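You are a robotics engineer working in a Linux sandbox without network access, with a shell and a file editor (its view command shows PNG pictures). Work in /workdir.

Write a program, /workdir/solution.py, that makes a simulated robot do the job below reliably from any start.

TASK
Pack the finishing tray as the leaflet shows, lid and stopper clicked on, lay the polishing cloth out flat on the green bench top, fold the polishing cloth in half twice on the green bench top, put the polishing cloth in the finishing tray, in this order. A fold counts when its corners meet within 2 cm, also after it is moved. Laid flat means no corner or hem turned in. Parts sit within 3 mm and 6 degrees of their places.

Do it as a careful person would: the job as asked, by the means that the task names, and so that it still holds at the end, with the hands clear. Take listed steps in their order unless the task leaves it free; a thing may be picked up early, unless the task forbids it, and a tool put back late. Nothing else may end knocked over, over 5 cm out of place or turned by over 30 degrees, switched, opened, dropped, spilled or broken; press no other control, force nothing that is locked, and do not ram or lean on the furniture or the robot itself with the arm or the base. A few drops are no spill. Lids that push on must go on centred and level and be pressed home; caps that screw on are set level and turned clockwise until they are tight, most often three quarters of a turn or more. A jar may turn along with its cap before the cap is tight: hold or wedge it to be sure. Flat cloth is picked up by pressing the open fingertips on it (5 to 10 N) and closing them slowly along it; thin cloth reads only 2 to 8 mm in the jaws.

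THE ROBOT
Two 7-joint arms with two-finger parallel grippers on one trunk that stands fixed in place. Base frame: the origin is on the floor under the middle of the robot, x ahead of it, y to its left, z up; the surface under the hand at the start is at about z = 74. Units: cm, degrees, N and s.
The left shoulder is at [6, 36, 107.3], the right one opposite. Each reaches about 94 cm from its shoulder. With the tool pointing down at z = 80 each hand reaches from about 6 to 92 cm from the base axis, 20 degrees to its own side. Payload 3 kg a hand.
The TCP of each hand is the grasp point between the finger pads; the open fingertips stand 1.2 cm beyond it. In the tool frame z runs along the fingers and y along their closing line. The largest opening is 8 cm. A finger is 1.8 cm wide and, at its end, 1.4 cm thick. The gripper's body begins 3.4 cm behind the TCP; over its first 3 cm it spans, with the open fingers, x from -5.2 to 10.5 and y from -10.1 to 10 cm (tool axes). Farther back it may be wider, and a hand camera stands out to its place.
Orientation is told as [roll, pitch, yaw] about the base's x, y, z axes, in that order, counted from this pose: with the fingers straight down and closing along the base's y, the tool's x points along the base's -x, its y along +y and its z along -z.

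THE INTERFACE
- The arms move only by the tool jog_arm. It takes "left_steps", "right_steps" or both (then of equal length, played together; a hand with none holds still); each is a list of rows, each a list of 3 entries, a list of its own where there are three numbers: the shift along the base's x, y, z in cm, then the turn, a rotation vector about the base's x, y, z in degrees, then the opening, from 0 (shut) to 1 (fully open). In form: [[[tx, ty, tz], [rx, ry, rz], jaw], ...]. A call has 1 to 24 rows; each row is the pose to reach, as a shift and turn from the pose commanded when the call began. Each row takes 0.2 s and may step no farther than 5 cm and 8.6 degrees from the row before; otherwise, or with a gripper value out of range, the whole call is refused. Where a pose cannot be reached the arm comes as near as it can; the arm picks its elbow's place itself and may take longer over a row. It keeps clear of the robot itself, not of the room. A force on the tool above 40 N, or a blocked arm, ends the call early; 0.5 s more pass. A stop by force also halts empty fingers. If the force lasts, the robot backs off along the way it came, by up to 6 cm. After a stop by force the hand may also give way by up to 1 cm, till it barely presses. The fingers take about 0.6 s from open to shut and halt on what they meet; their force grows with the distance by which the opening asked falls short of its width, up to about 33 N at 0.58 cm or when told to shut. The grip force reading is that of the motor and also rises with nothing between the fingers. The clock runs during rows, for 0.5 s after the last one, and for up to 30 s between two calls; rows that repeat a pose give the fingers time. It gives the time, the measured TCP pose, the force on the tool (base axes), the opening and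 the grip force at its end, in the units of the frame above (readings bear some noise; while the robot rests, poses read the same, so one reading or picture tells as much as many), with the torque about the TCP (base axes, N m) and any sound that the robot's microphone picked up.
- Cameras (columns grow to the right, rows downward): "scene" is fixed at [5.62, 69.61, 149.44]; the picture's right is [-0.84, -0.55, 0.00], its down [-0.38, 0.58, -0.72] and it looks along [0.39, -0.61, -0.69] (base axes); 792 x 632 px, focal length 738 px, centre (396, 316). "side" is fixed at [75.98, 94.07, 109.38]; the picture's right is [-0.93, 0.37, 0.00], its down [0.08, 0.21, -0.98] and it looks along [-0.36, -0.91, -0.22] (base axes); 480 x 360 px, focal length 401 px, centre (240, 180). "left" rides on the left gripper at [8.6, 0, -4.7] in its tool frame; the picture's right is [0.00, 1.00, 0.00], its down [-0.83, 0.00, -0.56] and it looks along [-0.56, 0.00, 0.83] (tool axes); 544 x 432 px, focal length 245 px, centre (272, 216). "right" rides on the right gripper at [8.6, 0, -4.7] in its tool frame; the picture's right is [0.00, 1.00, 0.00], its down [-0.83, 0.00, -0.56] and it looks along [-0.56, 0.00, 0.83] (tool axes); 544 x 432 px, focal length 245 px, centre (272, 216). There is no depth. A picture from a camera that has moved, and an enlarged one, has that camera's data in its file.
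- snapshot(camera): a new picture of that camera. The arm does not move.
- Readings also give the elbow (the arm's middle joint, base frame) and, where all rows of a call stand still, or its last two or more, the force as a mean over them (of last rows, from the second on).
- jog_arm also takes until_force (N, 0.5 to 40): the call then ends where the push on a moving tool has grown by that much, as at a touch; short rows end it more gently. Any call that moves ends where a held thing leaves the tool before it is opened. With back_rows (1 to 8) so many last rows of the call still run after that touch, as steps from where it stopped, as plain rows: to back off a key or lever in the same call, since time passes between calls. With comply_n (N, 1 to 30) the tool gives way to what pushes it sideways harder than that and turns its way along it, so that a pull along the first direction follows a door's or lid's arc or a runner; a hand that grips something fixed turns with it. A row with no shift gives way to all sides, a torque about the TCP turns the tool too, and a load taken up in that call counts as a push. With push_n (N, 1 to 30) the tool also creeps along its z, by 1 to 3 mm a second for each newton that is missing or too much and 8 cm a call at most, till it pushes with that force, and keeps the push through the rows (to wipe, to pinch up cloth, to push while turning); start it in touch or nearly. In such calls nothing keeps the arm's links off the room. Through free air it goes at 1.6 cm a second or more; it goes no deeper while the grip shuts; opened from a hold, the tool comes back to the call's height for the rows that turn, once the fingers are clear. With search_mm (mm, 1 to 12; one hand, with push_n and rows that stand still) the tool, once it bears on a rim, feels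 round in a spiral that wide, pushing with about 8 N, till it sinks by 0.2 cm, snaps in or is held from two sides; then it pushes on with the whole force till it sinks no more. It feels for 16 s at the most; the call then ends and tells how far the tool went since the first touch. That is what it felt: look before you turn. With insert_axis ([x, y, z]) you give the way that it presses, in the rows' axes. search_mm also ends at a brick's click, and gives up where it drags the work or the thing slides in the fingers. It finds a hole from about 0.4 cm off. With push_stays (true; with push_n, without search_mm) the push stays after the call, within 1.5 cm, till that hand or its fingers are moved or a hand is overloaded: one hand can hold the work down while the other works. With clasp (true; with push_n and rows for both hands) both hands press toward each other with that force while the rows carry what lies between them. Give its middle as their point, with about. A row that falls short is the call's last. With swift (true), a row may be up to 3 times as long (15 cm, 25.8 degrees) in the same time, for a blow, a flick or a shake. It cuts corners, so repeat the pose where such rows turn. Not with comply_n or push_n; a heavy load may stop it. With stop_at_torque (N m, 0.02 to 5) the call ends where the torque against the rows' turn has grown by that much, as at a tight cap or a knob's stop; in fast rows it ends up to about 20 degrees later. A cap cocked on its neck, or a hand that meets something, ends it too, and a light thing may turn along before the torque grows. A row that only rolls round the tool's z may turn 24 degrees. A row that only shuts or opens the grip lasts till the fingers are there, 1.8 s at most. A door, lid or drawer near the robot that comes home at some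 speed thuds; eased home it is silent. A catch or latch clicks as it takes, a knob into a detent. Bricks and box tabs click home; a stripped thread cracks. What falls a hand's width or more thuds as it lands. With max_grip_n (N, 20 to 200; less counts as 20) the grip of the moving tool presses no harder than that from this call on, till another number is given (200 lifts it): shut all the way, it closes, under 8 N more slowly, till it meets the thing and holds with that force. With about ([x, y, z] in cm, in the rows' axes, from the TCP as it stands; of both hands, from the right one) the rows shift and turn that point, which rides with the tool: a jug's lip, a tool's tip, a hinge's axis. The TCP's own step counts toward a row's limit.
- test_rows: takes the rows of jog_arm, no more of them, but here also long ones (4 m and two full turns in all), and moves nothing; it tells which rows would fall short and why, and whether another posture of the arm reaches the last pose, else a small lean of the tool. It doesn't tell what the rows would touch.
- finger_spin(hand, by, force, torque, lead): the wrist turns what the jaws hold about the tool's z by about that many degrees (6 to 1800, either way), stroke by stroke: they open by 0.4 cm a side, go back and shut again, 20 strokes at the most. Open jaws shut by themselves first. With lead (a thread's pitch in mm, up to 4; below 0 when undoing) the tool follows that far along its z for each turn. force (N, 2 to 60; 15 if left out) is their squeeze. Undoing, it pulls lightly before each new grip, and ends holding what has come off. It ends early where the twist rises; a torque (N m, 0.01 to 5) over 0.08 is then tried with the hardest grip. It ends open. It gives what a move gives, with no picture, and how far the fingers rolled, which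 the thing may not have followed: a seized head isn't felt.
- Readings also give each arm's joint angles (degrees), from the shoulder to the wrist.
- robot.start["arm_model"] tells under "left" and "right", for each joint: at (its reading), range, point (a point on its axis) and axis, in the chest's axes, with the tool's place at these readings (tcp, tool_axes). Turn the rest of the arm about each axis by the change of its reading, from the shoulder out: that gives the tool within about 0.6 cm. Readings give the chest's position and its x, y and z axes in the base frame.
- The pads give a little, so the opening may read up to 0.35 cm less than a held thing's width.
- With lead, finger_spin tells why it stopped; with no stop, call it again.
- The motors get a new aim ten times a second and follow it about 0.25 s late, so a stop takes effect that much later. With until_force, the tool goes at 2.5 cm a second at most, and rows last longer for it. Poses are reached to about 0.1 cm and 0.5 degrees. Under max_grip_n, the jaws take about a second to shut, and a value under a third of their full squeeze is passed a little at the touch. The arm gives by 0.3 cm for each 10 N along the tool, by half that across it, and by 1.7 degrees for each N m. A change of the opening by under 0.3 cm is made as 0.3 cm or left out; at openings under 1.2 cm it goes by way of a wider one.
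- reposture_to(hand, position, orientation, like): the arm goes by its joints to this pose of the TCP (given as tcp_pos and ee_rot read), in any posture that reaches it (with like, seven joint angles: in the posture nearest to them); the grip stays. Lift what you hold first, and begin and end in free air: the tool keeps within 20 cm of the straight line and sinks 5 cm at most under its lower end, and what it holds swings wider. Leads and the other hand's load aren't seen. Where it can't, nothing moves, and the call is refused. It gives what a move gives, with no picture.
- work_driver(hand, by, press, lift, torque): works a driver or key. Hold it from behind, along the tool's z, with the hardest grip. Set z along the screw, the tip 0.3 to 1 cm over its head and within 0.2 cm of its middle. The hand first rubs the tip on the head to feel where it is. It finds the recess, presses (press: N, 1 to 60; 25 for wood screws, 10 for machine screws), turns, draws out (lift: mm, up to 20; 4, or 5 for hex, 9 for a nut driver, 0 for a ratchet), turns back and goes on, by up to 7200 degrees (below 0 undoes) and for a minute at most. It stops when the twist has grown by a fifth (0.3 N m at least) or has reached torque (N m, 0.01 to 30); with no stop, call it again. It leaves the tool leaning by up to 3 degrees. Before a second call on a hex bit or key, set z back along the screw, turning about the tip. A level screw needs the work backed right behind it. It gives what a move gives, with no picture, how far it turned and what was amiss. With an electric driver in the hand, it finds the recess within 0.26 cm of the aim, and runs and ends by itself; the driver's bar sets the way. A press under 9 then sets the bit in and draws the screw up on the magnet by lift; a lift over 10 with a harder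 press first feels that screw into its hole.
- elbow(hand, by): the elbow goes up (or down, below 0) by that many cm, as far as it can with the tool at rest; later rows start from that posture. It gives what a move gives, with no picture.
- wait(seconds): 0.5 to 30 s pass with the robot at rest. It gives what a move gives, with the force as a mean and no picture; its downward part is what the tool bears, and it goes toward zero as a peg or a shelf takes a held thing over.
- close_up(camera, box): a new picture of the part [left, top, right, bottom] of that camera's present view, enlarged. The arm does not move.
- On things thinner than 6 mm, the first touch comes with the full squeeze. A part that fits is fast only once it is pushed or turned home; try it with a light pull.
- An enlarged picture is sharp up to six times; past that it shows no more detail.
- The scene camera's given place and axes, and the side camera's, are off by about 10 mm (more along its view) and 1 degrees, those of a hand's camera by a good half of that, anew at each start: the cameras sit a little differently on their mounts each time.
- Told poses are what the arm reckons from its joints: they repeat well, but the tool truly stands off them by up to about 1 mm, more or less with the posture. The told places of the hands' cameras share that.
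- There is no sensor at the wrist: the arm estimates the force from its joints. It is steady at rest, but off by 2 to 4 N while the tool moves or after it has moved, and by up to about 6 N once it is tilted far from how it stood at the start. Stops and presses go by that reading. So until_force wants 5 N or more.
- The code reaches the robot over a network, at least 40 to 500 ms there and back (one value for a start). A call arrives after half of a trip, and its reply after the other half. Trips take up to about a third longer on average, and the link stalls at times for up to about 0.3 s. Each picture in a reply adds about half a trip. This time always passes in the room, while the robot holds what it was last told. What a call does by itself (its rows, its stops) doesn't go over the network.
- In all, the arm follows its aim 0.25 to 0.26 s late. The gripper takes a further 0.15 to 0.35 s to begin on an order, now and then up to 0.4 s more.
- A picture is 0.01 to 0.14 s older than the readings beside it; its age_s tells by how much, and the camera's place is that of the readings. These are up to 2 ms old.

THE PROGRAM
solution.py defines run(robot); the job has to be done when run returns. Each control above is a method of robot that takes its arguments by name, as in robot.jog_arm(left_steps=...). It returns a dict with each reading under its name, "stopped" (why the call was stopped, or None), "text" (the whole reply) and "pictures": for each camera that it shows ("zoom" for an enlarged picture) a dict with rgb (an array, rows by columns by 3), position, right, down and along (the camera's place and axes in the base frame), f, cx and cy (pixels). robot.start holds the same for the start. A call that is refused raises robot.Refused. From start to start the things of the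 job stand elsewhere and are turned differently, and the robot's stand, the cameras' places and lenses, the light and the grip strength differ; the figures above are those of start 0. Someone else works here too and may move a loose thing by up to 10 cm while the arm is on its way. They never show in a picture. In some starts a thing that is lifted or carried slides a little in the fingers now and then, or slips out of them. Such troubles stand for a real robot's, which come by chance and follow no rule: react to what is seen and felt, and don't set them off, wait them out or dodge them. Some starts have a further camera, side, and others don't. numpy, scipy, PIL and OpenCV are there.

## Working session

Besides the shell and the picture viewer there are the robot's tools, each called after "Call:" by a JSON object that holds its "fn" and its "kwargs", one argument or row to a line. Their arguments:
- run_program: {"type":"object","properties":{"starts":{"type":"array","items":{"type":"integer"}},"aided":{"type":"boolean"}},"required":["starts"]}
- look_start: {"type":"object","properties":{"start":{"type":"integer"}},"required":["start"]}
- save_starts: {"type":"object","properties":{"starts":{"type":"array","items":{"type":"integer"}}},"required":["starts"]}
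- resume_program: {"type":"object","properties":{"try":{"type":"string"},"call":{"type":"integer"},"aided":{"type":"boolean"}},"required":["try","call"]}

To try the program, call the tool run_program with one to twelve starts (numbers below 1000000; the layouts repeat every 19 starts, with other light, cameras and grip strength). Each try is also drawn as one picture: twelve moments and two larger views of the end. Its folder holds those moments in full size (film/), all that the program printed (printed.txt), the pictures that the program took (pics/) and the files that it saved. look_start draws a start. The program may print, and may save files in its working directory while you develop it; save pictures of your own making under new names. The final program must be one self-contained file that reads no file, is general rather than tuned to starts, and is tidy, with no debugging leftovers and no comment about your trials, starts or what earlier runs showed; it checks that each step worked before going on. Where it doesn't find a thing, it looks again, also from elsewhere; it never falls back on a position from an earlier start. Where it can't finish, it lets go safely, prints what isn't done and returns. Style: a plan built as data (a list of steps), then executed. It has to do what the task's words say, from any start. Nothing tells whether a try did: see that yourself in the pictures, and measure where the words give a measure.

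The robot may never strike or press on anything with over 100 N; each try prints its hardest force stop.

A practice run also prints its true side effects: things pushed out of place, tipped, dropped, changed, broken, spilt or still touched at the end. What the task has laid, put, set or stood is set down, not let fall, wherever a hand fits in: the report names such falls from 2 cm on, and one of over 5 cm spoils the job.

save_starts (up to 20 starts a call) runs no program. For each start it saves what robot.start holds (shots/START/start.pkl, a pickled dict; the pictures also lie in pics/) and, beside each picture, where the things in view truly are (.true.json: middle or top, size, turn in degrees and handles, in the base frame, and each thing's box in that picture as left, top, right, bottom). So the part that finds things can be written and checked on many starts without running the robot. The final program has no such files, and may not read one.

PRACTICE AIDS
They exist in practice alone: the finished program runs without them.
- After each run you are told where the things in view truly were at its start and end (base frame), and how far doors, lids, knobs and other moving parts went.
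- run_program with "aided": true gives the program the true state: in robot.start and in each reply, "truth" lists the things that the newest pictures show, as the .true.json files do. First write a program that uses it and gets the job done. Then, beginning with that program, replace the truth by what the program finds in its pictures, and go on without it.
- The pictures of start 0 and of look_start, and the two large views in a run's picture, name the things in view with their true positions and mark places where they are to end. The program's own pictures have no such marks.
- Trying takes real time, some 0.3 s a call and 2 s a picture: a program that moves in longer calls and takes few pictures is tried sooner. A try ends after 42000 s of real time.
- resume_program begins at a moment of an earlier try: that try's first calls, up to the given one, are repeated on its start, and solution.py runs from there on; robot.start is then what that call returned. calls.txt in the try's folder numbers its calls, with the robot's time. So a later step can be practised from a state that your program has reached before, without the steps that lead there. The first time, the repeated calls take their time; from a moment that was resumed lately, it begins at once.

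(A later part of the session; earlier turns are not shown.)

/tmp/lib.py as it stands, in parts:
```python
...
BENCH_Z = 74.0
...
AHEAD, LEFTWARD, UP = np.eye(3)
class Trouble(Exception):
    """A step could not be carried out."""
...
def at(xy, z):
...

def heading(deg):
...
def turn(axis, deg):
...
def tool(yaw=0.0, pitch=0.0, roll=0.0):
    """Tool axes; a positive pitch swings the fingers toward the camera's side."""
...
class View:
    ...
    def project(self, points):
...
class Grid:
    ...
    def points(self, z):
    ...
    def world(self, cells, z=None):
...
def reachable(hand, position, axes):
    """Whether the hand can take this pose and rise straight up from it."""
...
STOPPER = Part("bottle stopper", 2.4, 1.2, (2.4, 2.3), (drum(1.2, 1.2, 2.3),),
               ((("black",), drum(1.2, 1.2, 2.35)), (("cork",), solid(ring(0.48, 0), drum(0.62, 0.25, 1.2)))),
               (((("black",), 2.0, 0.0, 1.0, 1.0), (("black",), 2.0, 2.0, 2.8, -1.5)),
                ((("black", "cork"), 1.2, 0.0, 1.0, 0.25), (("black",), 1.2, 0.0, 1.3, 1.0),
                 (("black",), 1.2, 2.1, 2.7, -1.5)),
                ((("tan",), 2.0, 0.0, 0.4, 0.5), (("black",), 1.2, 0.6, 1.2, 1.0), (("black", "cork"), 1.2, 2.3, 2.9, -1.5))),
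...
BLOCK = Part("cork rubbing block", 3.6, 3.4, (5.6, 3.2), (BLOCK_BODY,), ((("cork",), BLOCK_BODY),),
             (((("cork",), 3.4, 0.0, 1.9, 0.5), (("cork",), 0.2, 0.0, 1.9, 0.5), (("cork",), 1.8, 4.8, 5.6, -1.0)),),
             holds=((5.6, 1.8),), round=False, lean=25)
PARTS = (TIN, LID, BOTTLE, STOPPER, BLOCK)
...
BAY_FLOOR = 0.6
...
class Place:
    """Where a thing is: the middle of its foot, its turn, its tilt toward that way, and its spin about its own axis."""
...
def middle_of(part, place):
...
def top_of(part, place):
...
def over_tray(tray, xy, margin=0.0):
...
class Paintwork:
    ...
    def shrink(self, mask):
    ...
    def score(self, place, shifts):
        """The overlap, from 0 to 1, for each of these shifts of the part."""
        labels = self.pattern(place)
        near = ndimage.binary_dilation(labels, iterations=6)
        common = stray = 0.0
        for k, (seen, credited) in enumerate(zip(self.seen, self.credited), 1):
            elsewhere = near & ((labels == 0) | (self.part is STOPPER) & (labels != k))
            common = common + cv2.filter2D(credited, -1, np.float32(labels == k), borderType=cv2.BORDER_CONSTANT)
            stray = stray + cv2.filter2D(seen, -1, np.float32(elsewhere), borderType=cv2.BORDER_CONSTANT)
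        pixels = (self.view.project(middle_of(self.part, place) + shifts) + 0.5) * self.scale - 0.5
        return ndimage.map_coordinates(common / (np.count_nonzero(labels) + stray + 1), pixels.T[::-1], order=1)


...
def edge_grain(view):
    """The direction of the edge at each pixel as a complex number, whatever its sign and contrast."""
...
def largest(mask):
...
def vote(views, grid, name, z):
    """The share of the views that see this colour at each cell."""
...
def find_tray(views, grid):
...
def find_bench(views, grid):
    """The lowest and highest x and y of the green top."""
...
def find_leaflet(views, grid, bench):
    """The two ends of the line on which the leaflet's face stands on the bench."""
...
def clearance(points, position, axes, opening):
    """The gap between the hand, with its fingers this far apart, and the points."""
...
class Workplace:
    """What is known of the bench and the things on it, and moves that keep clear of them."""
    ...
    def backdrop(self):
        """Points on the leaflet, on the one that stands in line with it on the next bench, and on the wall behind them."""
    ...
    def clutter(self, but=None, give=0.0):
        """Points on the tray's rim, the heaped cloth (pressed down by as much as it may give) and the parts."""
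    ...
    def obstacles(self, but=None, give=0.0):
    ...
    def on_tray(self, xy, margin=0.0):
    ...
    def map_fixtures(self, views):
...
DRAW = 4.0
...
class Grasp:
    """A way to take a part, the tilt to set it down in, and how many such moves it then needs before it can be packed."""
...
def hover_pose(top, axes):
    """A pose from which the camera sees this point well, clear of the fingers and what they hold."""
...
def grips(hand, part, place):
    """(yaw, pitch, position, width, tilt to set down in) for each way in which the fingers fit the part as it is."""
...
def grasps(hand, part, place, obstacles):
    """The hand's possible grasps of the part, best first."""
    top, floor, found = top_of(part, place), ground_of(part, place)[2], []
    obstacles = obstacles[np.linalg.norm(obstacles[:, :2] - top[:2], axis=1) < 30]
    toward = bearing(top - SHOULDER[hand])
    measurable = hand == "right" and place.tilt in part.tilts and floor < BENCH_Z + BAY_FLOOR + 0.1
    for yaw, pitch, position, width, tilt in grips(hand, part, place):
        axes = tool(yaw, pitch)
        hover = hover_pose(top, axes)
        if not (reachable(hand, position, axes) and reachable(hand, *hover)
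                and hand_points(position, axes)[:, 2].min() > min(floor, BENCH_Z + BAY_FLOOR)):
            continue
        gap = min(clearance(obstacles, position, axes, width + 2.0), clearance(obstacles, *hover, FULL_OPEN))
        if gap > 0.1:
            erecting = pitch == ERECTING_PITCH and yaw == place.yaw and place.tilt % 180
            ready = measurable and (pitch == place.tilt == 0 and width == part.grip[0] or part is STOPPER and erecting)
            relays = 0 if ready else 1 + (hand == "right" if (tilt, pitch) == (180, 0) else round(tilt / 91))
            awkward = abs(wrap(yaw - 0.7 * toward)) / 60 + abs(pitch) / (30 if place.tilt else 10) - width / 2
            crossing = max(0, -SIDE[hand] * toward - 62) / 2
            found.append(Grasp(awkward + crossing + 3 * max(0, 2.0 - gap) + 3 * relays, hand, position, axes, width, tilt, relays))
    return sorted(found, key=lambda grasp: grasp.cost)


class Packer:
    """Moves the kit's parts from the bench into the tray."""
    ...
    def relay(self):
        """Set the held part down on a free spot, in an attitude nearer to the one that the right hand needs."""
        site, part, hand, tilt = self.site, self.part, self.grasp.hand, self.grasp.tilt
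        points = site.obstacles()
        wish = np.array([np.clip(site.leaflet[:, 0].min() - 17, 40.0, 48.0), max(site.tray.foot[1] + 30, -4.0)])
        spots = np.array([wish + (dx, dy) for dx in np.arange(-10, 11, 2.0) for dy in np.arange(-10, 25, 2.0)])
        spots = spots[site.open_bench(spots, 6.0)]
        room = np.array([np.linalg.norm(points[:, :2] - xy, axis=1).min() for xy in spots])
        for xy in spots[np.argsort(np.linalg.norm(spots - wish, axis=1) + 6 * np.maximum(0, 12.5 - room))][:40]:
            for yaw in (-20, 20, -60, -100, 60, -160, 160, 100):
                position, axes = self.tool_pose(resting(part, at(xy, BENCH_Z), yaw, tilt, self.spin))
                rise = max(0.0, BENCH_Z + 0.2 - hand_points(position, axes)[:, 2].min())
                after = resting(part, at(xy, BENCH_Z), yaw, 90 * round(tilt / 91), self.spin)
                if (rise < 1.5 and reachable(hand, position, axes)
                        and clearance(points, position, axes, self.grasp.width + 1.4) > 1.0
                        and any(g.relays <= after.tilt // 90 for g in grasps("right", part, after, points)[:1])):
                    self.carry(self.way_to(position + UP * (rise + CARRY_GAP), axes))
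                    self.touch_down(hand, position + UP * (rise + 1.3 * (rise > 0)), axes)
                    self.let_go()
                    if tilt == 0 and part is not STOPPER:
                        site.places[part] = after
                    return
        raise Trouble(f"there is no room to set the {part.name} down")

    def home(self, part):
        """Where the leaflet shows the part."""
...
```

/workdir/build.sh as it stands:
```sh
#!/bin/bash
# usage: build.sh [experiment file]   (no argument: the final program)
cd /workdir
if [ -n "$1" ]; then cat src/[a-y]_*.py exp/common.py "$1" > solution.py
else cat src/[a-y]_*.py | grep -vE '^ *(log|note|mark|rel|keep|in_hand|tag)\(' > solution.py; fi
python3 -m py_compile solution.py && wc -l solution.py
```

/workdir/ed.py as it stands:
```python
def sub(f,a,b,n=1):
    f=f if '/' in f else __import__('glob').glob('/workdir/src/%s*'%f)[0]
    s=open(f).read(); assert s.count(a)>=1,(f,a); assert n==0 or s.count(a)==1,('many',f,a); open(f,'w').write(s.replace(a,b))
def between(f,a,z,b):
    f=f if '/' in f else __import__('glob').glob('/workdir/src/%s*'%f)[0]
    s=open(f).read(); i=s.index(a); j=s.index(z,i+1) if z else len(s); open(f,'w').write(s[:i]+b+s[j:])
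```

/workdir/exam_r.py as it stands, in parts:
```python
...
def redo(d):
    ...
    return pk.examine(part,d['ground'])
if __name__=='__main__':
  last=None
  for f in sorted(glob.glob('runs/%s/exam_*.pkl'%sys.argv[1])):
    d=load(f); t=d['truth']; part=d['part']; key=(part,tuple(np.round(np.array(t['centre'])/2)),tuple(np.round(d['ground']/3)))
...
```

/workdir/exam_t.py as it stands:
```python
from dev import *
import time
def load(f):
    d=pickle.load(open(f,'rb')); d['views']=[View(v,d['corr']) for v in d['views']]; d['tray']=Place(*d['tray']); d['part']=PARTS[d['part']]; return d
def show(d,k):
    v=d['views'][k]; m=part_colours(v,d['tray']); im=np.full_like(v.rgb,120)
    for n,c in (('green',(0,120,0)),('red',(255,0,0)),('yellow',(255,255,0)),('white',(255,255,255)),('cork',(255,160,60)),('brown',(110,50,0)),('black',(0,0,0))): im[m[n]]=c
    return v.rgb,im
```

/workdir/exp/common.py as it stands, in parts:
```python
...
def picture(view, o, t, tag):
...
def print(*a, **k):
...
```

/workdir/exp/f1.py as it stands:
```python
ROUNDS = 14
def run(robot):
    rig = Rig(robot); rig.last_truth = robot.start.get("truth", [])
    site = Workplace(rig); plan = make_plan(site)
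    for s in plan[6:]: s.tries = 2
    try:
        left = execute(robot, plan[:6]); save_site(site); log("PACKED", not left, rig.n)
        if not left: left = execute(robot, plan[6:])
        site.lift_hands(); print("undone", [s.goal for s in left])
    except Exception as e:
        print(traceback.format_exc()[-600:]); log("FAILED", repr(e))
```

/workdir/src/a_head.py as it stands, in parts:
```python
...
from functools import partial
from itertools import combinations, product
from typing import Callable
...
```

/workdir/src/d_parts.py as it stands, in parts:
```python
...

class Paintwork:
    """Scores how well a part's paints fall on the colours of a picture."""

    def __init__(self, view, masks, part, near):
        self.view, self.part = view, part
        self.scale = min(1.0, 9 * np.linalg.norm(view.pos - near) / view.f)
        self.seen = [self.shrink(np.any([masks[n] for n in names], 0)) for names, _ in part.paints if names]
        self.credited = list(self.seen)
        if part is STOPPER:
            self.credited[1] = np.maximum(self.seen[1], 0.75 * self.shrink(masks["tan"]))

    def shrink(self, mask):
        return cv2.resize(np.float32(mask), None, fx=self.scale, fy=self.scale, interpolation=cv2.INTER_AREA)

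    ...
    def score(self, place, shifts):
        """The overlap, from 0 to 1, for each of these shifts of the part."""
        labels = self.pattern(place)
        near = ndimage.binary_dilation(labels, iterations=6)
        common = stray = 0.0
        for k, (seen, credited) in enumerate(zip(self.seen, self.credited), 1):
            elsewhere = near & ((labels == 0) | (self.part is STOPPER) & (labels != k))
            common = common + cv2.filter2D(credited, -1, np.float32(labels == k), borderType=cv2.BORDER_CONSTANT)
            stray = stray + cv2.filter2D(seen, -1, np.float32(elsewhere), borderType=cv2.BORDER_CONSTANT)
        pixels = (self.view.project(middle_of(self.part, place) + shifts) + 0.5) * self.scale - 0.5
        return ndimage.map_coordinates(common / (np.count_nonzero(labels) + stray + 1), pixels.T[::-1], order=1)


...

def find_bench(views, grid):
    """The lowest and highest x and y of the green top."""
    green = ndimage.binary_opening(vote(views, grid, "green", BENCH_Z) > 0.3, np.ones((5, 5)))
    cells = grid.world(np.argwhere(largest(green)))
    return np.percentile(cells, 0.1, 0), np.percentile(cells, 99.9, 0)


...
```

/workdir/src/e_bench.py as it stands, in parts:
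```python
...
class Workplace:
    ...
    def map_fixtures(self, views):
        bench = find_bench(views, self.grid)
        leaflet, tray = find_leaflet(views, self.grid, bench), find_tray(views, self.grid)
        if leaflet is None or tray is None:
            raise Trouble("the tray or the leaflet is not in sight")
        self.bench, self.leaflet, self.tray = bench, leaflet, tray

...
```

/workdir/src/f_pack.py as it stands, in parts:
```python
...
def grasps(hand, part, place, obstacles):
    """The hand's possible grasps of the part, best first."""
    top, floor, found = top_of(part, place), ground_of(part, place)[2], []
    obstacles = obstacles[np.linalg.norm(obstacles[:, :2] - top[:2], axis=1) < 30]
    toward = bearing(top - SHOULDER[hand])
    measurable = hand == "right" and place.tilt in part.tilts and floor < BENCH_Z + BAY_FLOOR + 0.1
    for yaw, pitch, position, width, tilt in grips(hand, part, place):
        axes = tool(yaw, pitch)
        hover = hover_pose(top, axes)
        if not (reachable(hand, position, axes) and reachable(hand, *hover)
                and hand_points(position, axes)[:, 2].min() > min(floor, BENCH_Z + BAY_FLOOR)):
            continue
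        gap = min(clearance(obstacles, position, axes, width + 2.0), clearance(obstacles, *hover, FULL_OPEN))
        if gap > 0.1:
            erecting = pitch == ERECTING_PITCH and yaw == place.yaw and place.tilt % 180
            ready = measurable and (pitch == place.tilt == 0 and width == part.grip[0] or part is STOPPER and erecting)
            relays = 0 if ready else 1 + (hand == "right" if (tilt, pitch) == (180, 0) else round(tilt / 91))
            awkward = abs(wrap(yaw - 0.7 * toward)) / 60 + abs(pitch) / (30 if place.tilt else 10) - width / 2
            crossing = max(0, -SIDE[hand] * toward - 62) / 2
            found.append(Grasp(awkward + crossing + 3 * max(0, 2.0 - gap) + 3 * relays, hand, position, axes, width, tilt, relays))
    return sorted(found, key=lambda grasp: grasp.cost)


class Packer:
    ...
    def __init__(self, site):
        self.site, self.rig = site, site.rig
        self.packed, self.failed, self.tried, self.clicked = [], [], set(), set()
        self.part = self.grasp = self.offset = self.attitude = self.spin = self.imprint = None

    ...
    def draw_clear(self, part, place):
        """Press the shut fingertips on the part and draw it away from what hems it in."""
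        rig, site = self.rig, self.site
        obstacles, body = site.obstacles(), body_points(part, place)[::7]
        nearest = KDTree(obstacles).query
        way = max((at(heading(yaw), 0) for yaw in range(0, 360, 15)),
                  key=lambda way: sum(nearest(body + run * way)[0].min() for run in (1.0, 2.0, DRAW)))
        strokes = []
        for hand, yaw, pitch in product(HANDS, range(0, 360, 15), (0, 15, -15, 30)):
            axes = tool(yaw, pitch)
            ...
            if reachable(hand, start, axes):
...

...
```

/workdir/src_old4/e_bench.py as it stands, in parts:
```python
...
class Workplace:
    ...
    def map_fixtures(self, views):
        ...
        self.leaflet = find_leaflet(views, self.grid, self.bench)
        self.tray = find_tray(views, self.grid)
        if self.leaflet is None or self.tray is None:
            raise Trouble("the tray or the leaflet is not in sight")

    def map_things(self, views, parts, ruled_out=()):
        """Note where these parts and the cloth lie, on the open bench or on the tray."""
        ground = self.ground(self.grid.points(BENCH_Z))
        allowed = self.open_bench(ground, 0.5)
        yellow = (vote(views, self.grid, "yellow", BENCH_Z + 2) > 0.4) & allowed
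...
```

```bash
cd /workdir && cat > exam_e.py <<'E'
from exam_t import *
import lib
from exam_r import redo
from multiprocessing import Pool
cv2.setNumThreads(1)
def job(f):
    d=load(f); t=d['truth']; part=d['part']
    L=[]; lib.log=lambda *a: L.append(a); redo(d); p=L[-1][2]
    return f[5:-4].replace('exam_','').replace('_start',' '),part.name[-7:],np.linalg.norm(middle_of(part,p)-t['centre']),p.tilt,t['tilt'],p.score,np.linalg.norm(d['ground'][:2]-t['centre'][:2])<4
if __name__=='__main__':
  last=None; fs=[]
  for f in sorted(glob.glob('runs/%s/exam_*.pkl'%sys.argv[1])):
    d=pickle.load(open(f,'rb')); t=d['truth']; part=PARTS[d['part']]; key=(part,tuple(np.round(np.array(t['centre'])/2)),tuple(np.round(d['ground']/3)))
    if key==last or sys.argv[2] not in part.name: continue
    last=key; fs.append(f)
  R=Pool(os.cpu_count()).map(job,fs)
  for name in sorted({r[1] for r in R}):
    T=[r for r in R if r[1]==name and r[6]]; F=[r for r in R if r[1]==name and not r[6]]
    te=lambda r: min(abs(r[3]-r[4]),abs(180-r[3]-r[4]) if 'block' in name else 999)
    print(name,len(T),'err %.2f'%np.mean([r[2] for r in T]),'tilt %.1f'%np.mean([te(r) for r in T]),'low',np.sort([r[5] for r in T])[:4].round(2),'false',np.sort([r[5] for r in F])[-3:].round(2))
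    print('    ',[(r[0][4:],round(float(r[2]),1),r[3],r[4]) for r in T if te(r)>16 or r[2]>0.8])
E
nproc; time ./py exam_e.py '190*' ''
```

```text
2
 bottle 7 err 0.08 tilt 0.0 low [0.71 0.73 0.74 0.75] false [0.69]
     []
g block 19 err 0.40 tilt 27.2 low [0.5  0.6  0.61 0.63] false []
     [('20/05', 1.6, 90, 33), ('20/06', 0.6, 75, 28), ('20/09', 0.6, 75, 34), ('22/12', 0.3, 90, 180), ('29/03', 1.0, 0, 27), ('31/12', 1.0, 0, 155), ('33/06', 0.8, 90, 41), ('33/14', 0.2, 90, 0), ('35/05', 0.2, 90, 0)]
stopper 14 err 0.09 tilt 0.0 low [0.61 0.64 0.73 0.75] false [0.33 0.38 0.42]
     []
tin lid 14 err 0.14 tilt 3.9 low [0.89 0.91 0.92 0.94] false []
     [('22/01', 0.3, 15, 40)]
wax tin 7 err 0.09 tilt 0.0 low [0.88 0.89 0.9  0.9 ] false []
     []
real	2m30.648s
user	4m56.613s
sys	0m1.138s
```

```bash
cd /workdir && cat > /tmp/e.py <<'E'
from ed import *
sub('d_','''            self.credited[1] = np.maximum(self.seen[1], 0.75 * self.shrink(masks["tan"]))
''','''            self.credited[1] = np.maximum(self.seen[1], 0.75 * self.shrink(masks["tan"]))
        grain = edge_grain(view)
        self.grain = self.shrink(grain.real), self.shrink(grain.imag)
''')
sub('d_','''        pixels = (self.view.project(middle_of(self.part, place) + shifts) + 0.5) * self.scale - 0.5
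        return ndimage.map_coordinates(common / (np.count_nonzero(labels) + stray + 1), pixels.T[::-1], order=1)
''','''        overlap = common / (np.count_nonzero(labels) + stray + 1)
        if self.part is BLOCK:
            overlap = (1 - MIX) * overlap + MIX * self.edge_match(labels)
        pixels = (self.view.project(middle_of(self.part, place) + shifts) + 0.5) * self.scale - 0.5
        return ndimage.map_coordinates(overlap, pixels.T[::-1], order=1)

    def edge_match(self, labels):
        """How well the pattern's outline runs along edges, for each place in the picture."""
        down, right = np.gradient(cv2.GaussianBlur(np.float32(labels), (0, 0), 1.0))
        rim = (right + 1j * down) ** 2
        return sum(cv2.filter2D(grain, -1, kernel / np.abs(rim).sum()) for grain, kernel in zip(self.grain, (rim.real, rim.imag)))
''')
sub('d_','class Paintwork:','MIX = float(__import__("os").environ.get("MIX", 0.6))\nclass Paintwork:')
E
./py /tmp/e.py; for m in 0.5 0.75; do MIX=$m ./py exam_e.py '190*' block; done
```

```text
g block 19 err 0.22 tilt 13.3 low [0.4  0.44 0.51 0.53] false []
     [('20/05', 0.9, 15, 33), ('31/12', 1.0, 0, 155), ('33/14', 0.2, 90, 0), ('35/05', 0.1, 90, 0)]
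g block 19 err 0.25 tilt 17.2 low [0.36 0.39 0.44 0.44] false []
     [('20/05', 0.9, 30, 33), ('22/13', 0.2, 0, 90), ('31/12', 1.0, 0, 155), ('33/14', 0.3, 90, 0), ('35/05', 0.2, 90, 0)]
```

```bash
cd /workdir && cat > /tmp/e.py <<'E'
from ed import *
sub('d_','overlap = (1 - MIX) * overlap + MIX * self.edge_match(labels)','overlap *= MIX + self.edge_match(labels)')
E
./py /tmp/e.py; for m in 0.6; do MIX=$m ./py exam_e.py '190*' block; done; grep -n "def save_site" -A12 exp/common.py; cat exp/k1.py | head -60; cat exp/r1.py
```

```text
g block 19 err 0.25 tilt 8.5 low [0.45 0.52 0.66 0.67] false []
     [('20/05', 1.0, 15, 33), ('31/12', 1.0, 0, 155), ('35/05', 0.1, 90, 0)]
36:def save_site(site):
37-    rig = site.rig
38-    dump("site", dict(corr=rig.correction, gain=rig.gain, bench=site.bench, leaflet=site.leaflet, tray=(site.tray.foot, site.tray.yaw), n=rig.n, lens=rig.lens, side="side" in rig.robot.start["pictures"]))
39-def resume(robot, folder, packed=PARTS):
40-    S = pickle.load(open("/workdir/runs/%s/site.pkl" % folder, "rb"))
41-    r = robot.wait(seconds=0.5)
42-    L = {h: (v["f"], v["centre"]) if isinstance(v, dict) else v for h, v in S["lens"].items()}
43-    r["pictures"] = {h: dict(f=L[h][0], cx=L[h][1][0], cy=L[h][1][1]) for h in HANDS}
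44-    if S.get("side", True): r["pictures"]["side"] = None
45-    robot.start = r
46-    rig = Rig(robot); rig.last_truth = r.get("truth", []); rig.n = 1
47-    for h in HANDS:
48-        if rig.width(h) < 1.5: rig.jaw[h] = 0.0
WHICH = PARTS
LAST = 11
def run(robot):
    rig = Rig(robot); rig.last_truth = robot.start.get("truth", [])
    site = Workplace(rig); plan = make_plan(site)[:6]
    pk = plan[1].action.func.__self__
    rng = np.random.default_rng(int(robot.start["pictures"]["left"]["rgb"].sum()) + 1)
    todo = set(WHICH); carry0, insert0, view0 = Packer.carry, Packer.insert, Workplace.view_tray
    st = dict(goal=None, views=[], dropped=None)
    def view_tray(self):
        v = view0(self); st["views"].append((raw(v), self.tray.foot, self.tray.yaw))
        if st["dropped"]:
            p = st["dropped"]; st["dropped"] = None; t = truth(rig, p.name)
            dump("drop_%d" % PARTS.index(p), dict(views=st["views"][-2:], corr=rig.correction["right"], truth=t))
            log("LANDED", p.name, site.tray.local(t["centre"]).round(1), "z %.1f" % (t["centre"][2] - 74), "tilt", t["tilt"])
            im = cv2.resize(v.rgb[:332, 106:438], (521, 521)); cv2.putText(im, p.name, (5, 28), 0, 0.9, (255, 255, 255), 2); shot(rig, im)
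        return v
    def insert(self, part, home):
        st["goal"] = (home.foot, rng.uniform(0, LAST + 8 * PARTS.index(part) // 2 * 0.8)) if part in todo else None
        try: insert0(self, part, home)
        finally: st["goal"] = None
    def carry(self, path):
        if st["goal"]:
            d = [np.linalg.norm((p[0] - st["goal"][0])[:2]) for p in path]
            k = next((i for i, x in enumerate(d) if x < st["goal"][1] + 1), None)
            if k is not None:
                part = self.part; todo.discard(part); st["goal"] = None
                jaw = min(1, (self.grasp.width + 1.2) / 8)
                rig.follow({"right": path[:k] + [(p, a, jaw) for p, a, _ in path[k:k + 2]]}, step=3.0)
                rig.move("right", rig.pos("right") + UP * 7); rig.move("right", jaw=0.0)
                rig.look("scene"); st["dropped"] = part; log("DROP", part.name, "#%d" % rig.n)
                raise Trouble("dropped")
        carry0(self, path)
    Packer.carry, Packer.insert, Workplace.view_tray = carry, insert, view_tray
    res = []
    try:
        execute(robot, plan[:1]); save_site(site)
        for s, p in zip(plan[1:], PARTS):
            if p in CAP_SEATS and CAP_SEATS[p][0] not in pk.packed: res.append("-"); continue
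            s.tries = 4; pk.examined = 0; n = rig.n; left = execute(robot, [s]); t = truth(rig, p.name)
            log("RESULT", p.name, "FAIL" if left else "ok", rig.n - n, site.tray.local(t["centre"]).round(1), "z %.1f" % (t["centre"][2] - 74), "tilt", t["tilt"]); res.append("FAIL" if left else "ok")
        site.lift_hands()
    except Exception as e:
        log("FAILED", traceback.format_exc())
    print(res)
_ex2 = Packer.examine
def _ex3(self, part, ground):
    self.examined += 1
    if self.examined > 9: raise Trouble("dev limit")
    return _ex2(self, part, ground)
Packer.examine = _ex3
def run(robot):
    folder, k = eval(open("/workdir/cases.txt").read())[variant()]
    rig, site, pk = resume(robot, folder, PARTS[:k]); p = PARTS[k]; pk.tried.add(p)
    try:
        left = execute(robot, [Step("pack", partial(pk.pack, p), pk.put_aside, 1)]); t = truth(rig, p.name)
        log("RESULT", p.name, "FAIL" if left else "ok", rig.n, site.tray.local(t["centre"]).round(1), "z %.1f" % (t["centre"][2] - 74), "tilt", t["tilt"])
        site.lift_hands()
    except Exception as e:
        log("FAILED", traceback.format_exc())
```

```bash
cd /workdir && cat > /tmp/e.py <<'E'
from ed import *
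sub('d_','MIX + self','0.6 + self')
sub('d_','MIX = float(__import__("os").environ.get("MIX", 0.6))\n','')
sub('d_','"""The overlap, from 0 to 1, for each of these shifts of the part."""','"""The overlap, from 0 to about 1, for each of these shifts of the part; the block is told from wood by its edges too."""')
sub('f_','floor < BENCH_Z + BAY_FLOOR + 0.1','floor < BENCH_Z + BAY_FLOOR * part.round + 0.1')
sub('f_','if tilt == 0 and part is not STOPPER:','if tilt == 0 and part is not STOPPER and not site.on_tray(self.grasp.position, 3.0):')
E
./py /tmp/e.py; cat > site_t.py <<'E'
from dev import *
class R: pass
def mksite(folder,k):
    S=pickle.load(open('runs/%s/site.pkl'%folder,'rb')); site=Workplace(R()); site.bench=S['bench']; site.leaflet=S['leaflet']; site.tray=Place(*S['tray']); pk=Packer(site)
    for p in PARTS[:k]: site.places[p]=pk.home(p); pk.packed.append(p)
    return site,pk
E
cat > /tmp/b.py <<'E'
from site_t import *
site,pk=mksite('190_start20',4); print(site.leaflet,site.tray,site.bench)
pl=Place(np.array([53.52,-50.5,76.8]),90); ob=site.obstacles()
for yaw,pitch,pos,w,t in grips('right',BLOCK,pl):
    a=tool(yaw,pitch); hv=hover_pose(top_of(BLOCK,pl),a)
    if abs(pitch)<20: print(yaw,pitch,reachable('right',pos,a),reachable('right',*hv),round(clearance(site.backdrop(),pos,a,w+2),1),round(clearance(site.clutter(),pos,a,w+2),1),round(clearance(ob,*hv,8),1))
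E
./py /tmp/b.py
```

```text
[[ 59.21 -33.25]
 [ 61.03   8.75]] Place(foot=array([ 42.03, -43.11,  74.  ]), yaw=np.float64(0.029590100075008494), tilt=0.0, spin=0.0, score=0.0) (array([ 22.  , -45.25]), array([85.75, 39.75]))
90 0 True True 0.0 0.6 1.7
90 15 True True 0.0 0.0 1.6
90 -15 True True 0.0 1.7 1.3
180 0 False False 0.0 0.0 4.1
180 15 False False 0.0 0.0 4.3
180 -15 False False 0.0 0.0 3.1
270 0 True True 0.0 0.0 1.7
270 15 True True 0.0 0.8 1.3
270 -15 True True 0.0 0.0 1.3
360 0 True True 1.8 0.0 2.5
360 15 True True 0.7 0.0 1.2
360 -15 True True 3.5 0.0 4.1
```

```bash
cd /workdir && cat > /tmp/b.py <<'E'
from dev import *
seen={}
for f in sorted(glob.glob('runs/1[6-9]*/site.pkl')):
    S=pickle.load(open(f,'rb')); s=int(f.split('start')[1].split('/')[0].split('_')[0]); seen[s]=(S['bench'][0].round(0),S['bench'][1].round(0),S['tray'][0][:2].round(0),round(S['bench'][0][1]-S['tray'][0][1]),S['leaflet'].round(0).ravel())
for s in sorted(seen,key=lambda s:s%19): print(s%19,s,*seen[s])
E
./py /tmp/b.py; ls runs/190_start20/pics | head -30 | tr '\n' ' '
```

```text
1 20 [ 22. -45.] [86. 40.] [ 42. -43.] -2 [ 59. -33.  61.   9.]
3 3 [ 32. -43.] [94. 45.] [ 52. -38.] -5 [ 69. -34.  70.   8.]
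3 22 [ 32. -55.] [94. 45.] [ 52. -38.] -17 [ 69. -34.  71.   8.]
5 24 [ 32. -40.] [94. 45.] [ 52. -38.] -3 [ 71. -37.  69.   5.]
6 25 [ 22. -55.] [84. 45.] [ 42. -38.] -17 [ 63. -33.  59.   9.]
7 7 [ 17. -60.] [80. 40.] [ 37. -43.] -17 [ 56. -39.  58.   3.]
8 27 [ 28. -40.] [90. 35.] [ 47. -48.] 8 [ 64. -37.  66.   2.]
10 10 [ 22. -55.] [84. 45.] [ 42. -38.] -17 [ 62. -34.  64.   8.]
10 29 [ 22. -55.] [84. 45.] [ 42. -38.] -17 [ 62. -34.  64.   8.]
11 11 [ 17. -55.] [80. 45.] [ 37. -39.] -17 [ 54. -34.  56.   8.]
12 31 [ 17. -65.] [80. 35.] [ 37. -48.] -17 [ 57. -43.  58.  -1.]
13 13 [ 32. -65.] [94. 35.] [ 52. -48.] -17 [ 71. -41.  73.   1.]
14 33 [ 38. -60.] [99. 40.] [ 57. -43.] -17 [ 77. -48.  79.  -6.]
16 16 [ 27. -45.] [89. 40.] [ 47. -43.] -2 [ 65. -40.  67.   2.]
16 35 [ 28. -48.] [90. 40.] [ 47. -43.] -5 [ 65. -40.  68.   2.]
17 17 [ 32. -55.] [94. 45.] [ 52. -38.] -17 [ 73. -33.  72.  10.]
18 18 [ 32. -60.] [94. 40.] [ 52. -43.] -17 [ 73. -41.  70.   1.]
000_left.json 000_left.png 000_right.json 000_right.png 000_scene.json 000_scene.png 000_side.json 000_side.png 003_left.json 003_left.png 004_right.json 004_right.png 007_left.json 007_left.png 008_right.json 008_right.png 011_left.json 011_left.png 012_right.json 012_right.png 014_left.json 014_left.png 015_right.json 015_right.png 018_left.json 018_left.png 019_right.json 019_right.png 021_left.json 021_left.png 
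```

```bash
cd /workdir && cat > /tmp/e.py <<'E'
from ed import *
sub('d_','''def find_bench(views, grid):
    """The lowest and highest x and y of the green top."""
    green = ndimage.binary_opening(vote(views, grid, "green", BENCH_Z) > 0.3, np.ones((5, 5)))
    cells = grid.world(np.argwhere(largest(green)))''','''def find_bench(views, grid, tray):
    """The lowest and highest x and y of the green top on which the tray stands."""
    green = ndimage.binary_opening(vote(views, grid, "green", BENCH_Z) > 0.3, np.ones((5, 5)))
    cells = grid.world(np.argwhere(largest(green | over_tray(tray, grid.points(BENCH_Z), 3.5))))''')
sub('e_','''        bench = find_bench(views, self.grid)
        leaflet, tray = find_leaflet(views, self.grid, bench), find_tray(views, self.grid)
        if leaflet is None or tray is None:
            raise Trouble("the tray or the leaflet is not in sight")
''','''        tray = find_tray(views, self.grid)
        if tray is None:
            raise Trouble("the tray is not in sight")
        bench = find_bench(views, self.grid, tray)
        leaflet = find_leaflet(views, self.grid, bench)
        if leaflet is None:
            raise Trouble("the leaflet is not in sight")
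''')
E
./py /tmp/e.py; cat survey_t.py
```

```text
from dev import *
import time
class R: pass
def load_site(r):
    S=pickle.load(open(r+'/site.pkl','rb')); site=Workplace(R()); site.bench,site.leaflet,site.tray=S['bench'],S['leaflet'],Place(*S['tray']); return S,site
if __name__=='__main__':
  for r in sorted(glob.glob('runs/179_*')+glob.glob('runs/181_*')):
    if not os.path.exists(r+'/site.pkl'): continue
    S,site=load_site(r); n=int(r.split('start')[1])%19
    fs=[f for f in sorted(glob.glob(r+'/pics/*.png')) if os.path.basename(f)[3:] in ('_left.png','_right.png')][18:22]
    views=[View(loadpic(f),S['corr'][f.split('_')[-1][:-4]],S['gain'][f.split('_')[-1][:-4]]) for f in fs]
    T={}
    for f in glob.glob('shots/%d/pics/*.true.json'%n):
        d=json.load(open(f)); d=d if isinstance(d,list) else d.get('things',d)
        for t in d:
            if 'centre' in t: T[t['name']]=np.array(t['centre'])
    t0=time.time(); site.map_things(views,PARTS)
    print(r[5:], ' | '.join('%.1f %.2f'%(np.linalg.norm(site.places[p].foot[:2]-T[p.name][:2]),site.places[p].score) if p in site.places else 'NONE' for p in PARTS), '%.0fs'%(time.time()-t0))
```

```bash
cd /workdir && cat > /tmp/e.py <<'E'
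from ed import *
sub('f_','''            found.append(Grasp(awkward + crossing + 3 * max(0, 2.0 - gap) + 3 * relays, hand, position, axes, width, tilt, relays))''',
'''            cost = awkward + crossing + 3 * max(0, 2.0 - gap) + 3 * relays ** 1.5
            found.append(Grasp(cost, hand, position, axes, width, tilt, relays))''')
sub('f_','''        way = max((at(heading(yaw), 0) for yaw in range(0, 360, 15)),
                  key=lambda way: sum(nearest(body + run * way)[0].min() for run in (1.0, 2.0, DRAW)))
''','''        way = max((at(heading(yaw), 0) for yaw in range(0, 360, 15)),
                  key=lambda way: sum(nearest(body + run * way)[0].min() for run in (1.0, 2.0, DRAW)))
        way = turn(UP, next(self.veers)) @ way
''')
sub('f_','''draw it away from what hems it in."""''','''draw it away from what hems it in, each time at another angle."""''')
sub('f_','''        self.part = self.grasp = self.offset''','''        self.veers = cycle((0, 60, 60, 0, -60, -60))
        self.part = self.grasp = self.offset''')
sub('a_','combinations, product','combinations, cycle, product')
sub('./survey_t.py','t0=time.time(); site.map_things','t0=time.time(); site.map_fixtures(views); print(round(site.bench[0][1]-site.tray.foot[1]),np.round(site.bench[0][0]-S["bench"][0][0],1),np.abs(site.leaflet-S["leaflet"]).max().round(1),end=" "); site.map_things')
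E
./py /tmp/e.py; ./py survey_t.py; sed -i '/^ROUNDS = 14/d; s/s.tries = 2/s.tries = 3/' exp/f1.py; ./build.sh exp/f1.py; df -h /workdir | tail -1
```

```text
-17 0.0 0.0 179_start10 0.1 0.97 | 0.1 0.99 | 0.4 0.89 | 0.1 0.91 | 0.3 0.99 11s
-17 0.0 0.0 179_start11 0.0 0.96 | 0.1 0.99 | 0.6 0.87 | 0.1 0.88 | 0.2 0.99 10s
-17 0.0 0.0 179_start13 0.1 0.95 | 0.2 0.99 | 0.4 0.78 | 0.0 0.89 | 0.1 0.99 11s
-17 0.0 0.0 179_start16 0.1 0.95 | 0.1 0.99 | 0.4 0.78 | 0.1 0.92 | 0.4 0.96 11s
-17 0.0 0.0 179_start17 0.1 0.97 | 0.2 0.99 | 0.5 0.88 | 0.2 0.89 | 0.3 0.99 11s
-17 0.0 0.0 179_start18 0.1 0.96 | 0.1 0.99 | 0.7 0.87 | 0.1 0.89 | 0.0 0.99 10s
-17 0.2 0.0 181_start20 0.1 0.96 | 0.2 0.99 | 0.3 0.88 | 0.1 0.88 | 0.2 0.99 10s
-17 0.0 0.0 181_start22 0.1 0.95 | 0.1 0.98 | 0.1 0.94 | 0.1 0.95 | 0.2 0.99 10s
-17 0.0 0.2 181_start24 0.2 0.96 | 0.1 0.99 | 0.3 0.93 | 0.2 0.91 | 0.5 0.98 10s
-17 0.0 0.0 181_start25 0.1 0.96 | 0.2 0.99 | 0.2 0.91 | 0.2 0.92 | 0.3 0.99 9s
-17 0.0 3.2 181_start27 0.1 0.95 | 0.1 0.99 | 0.4 0.85 | 0.1 0.92 | 0.4 0.99 10s
-17 0.0 0.0 181_start29 0.1 0.97 | 0.1 0.99 | 0.4 0.90 | 0.1 0.87 | 0.3 0.99 10s
-17 0.0 0.0 181_start31 0.2 0.93 | 0.3 0.98 | 0.3 0.74 | 0.2 0.91 | 0.4 0.98 10s
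-17 0.0 0.0 181_start33 0.2 0.97 | 0.3 0.99 | 0.1 0.84 | 0.2 0.91 | 0.3 0.99 11s
2632 solution.py
/dev/vda        252G  8.2G   73G  11% /
```

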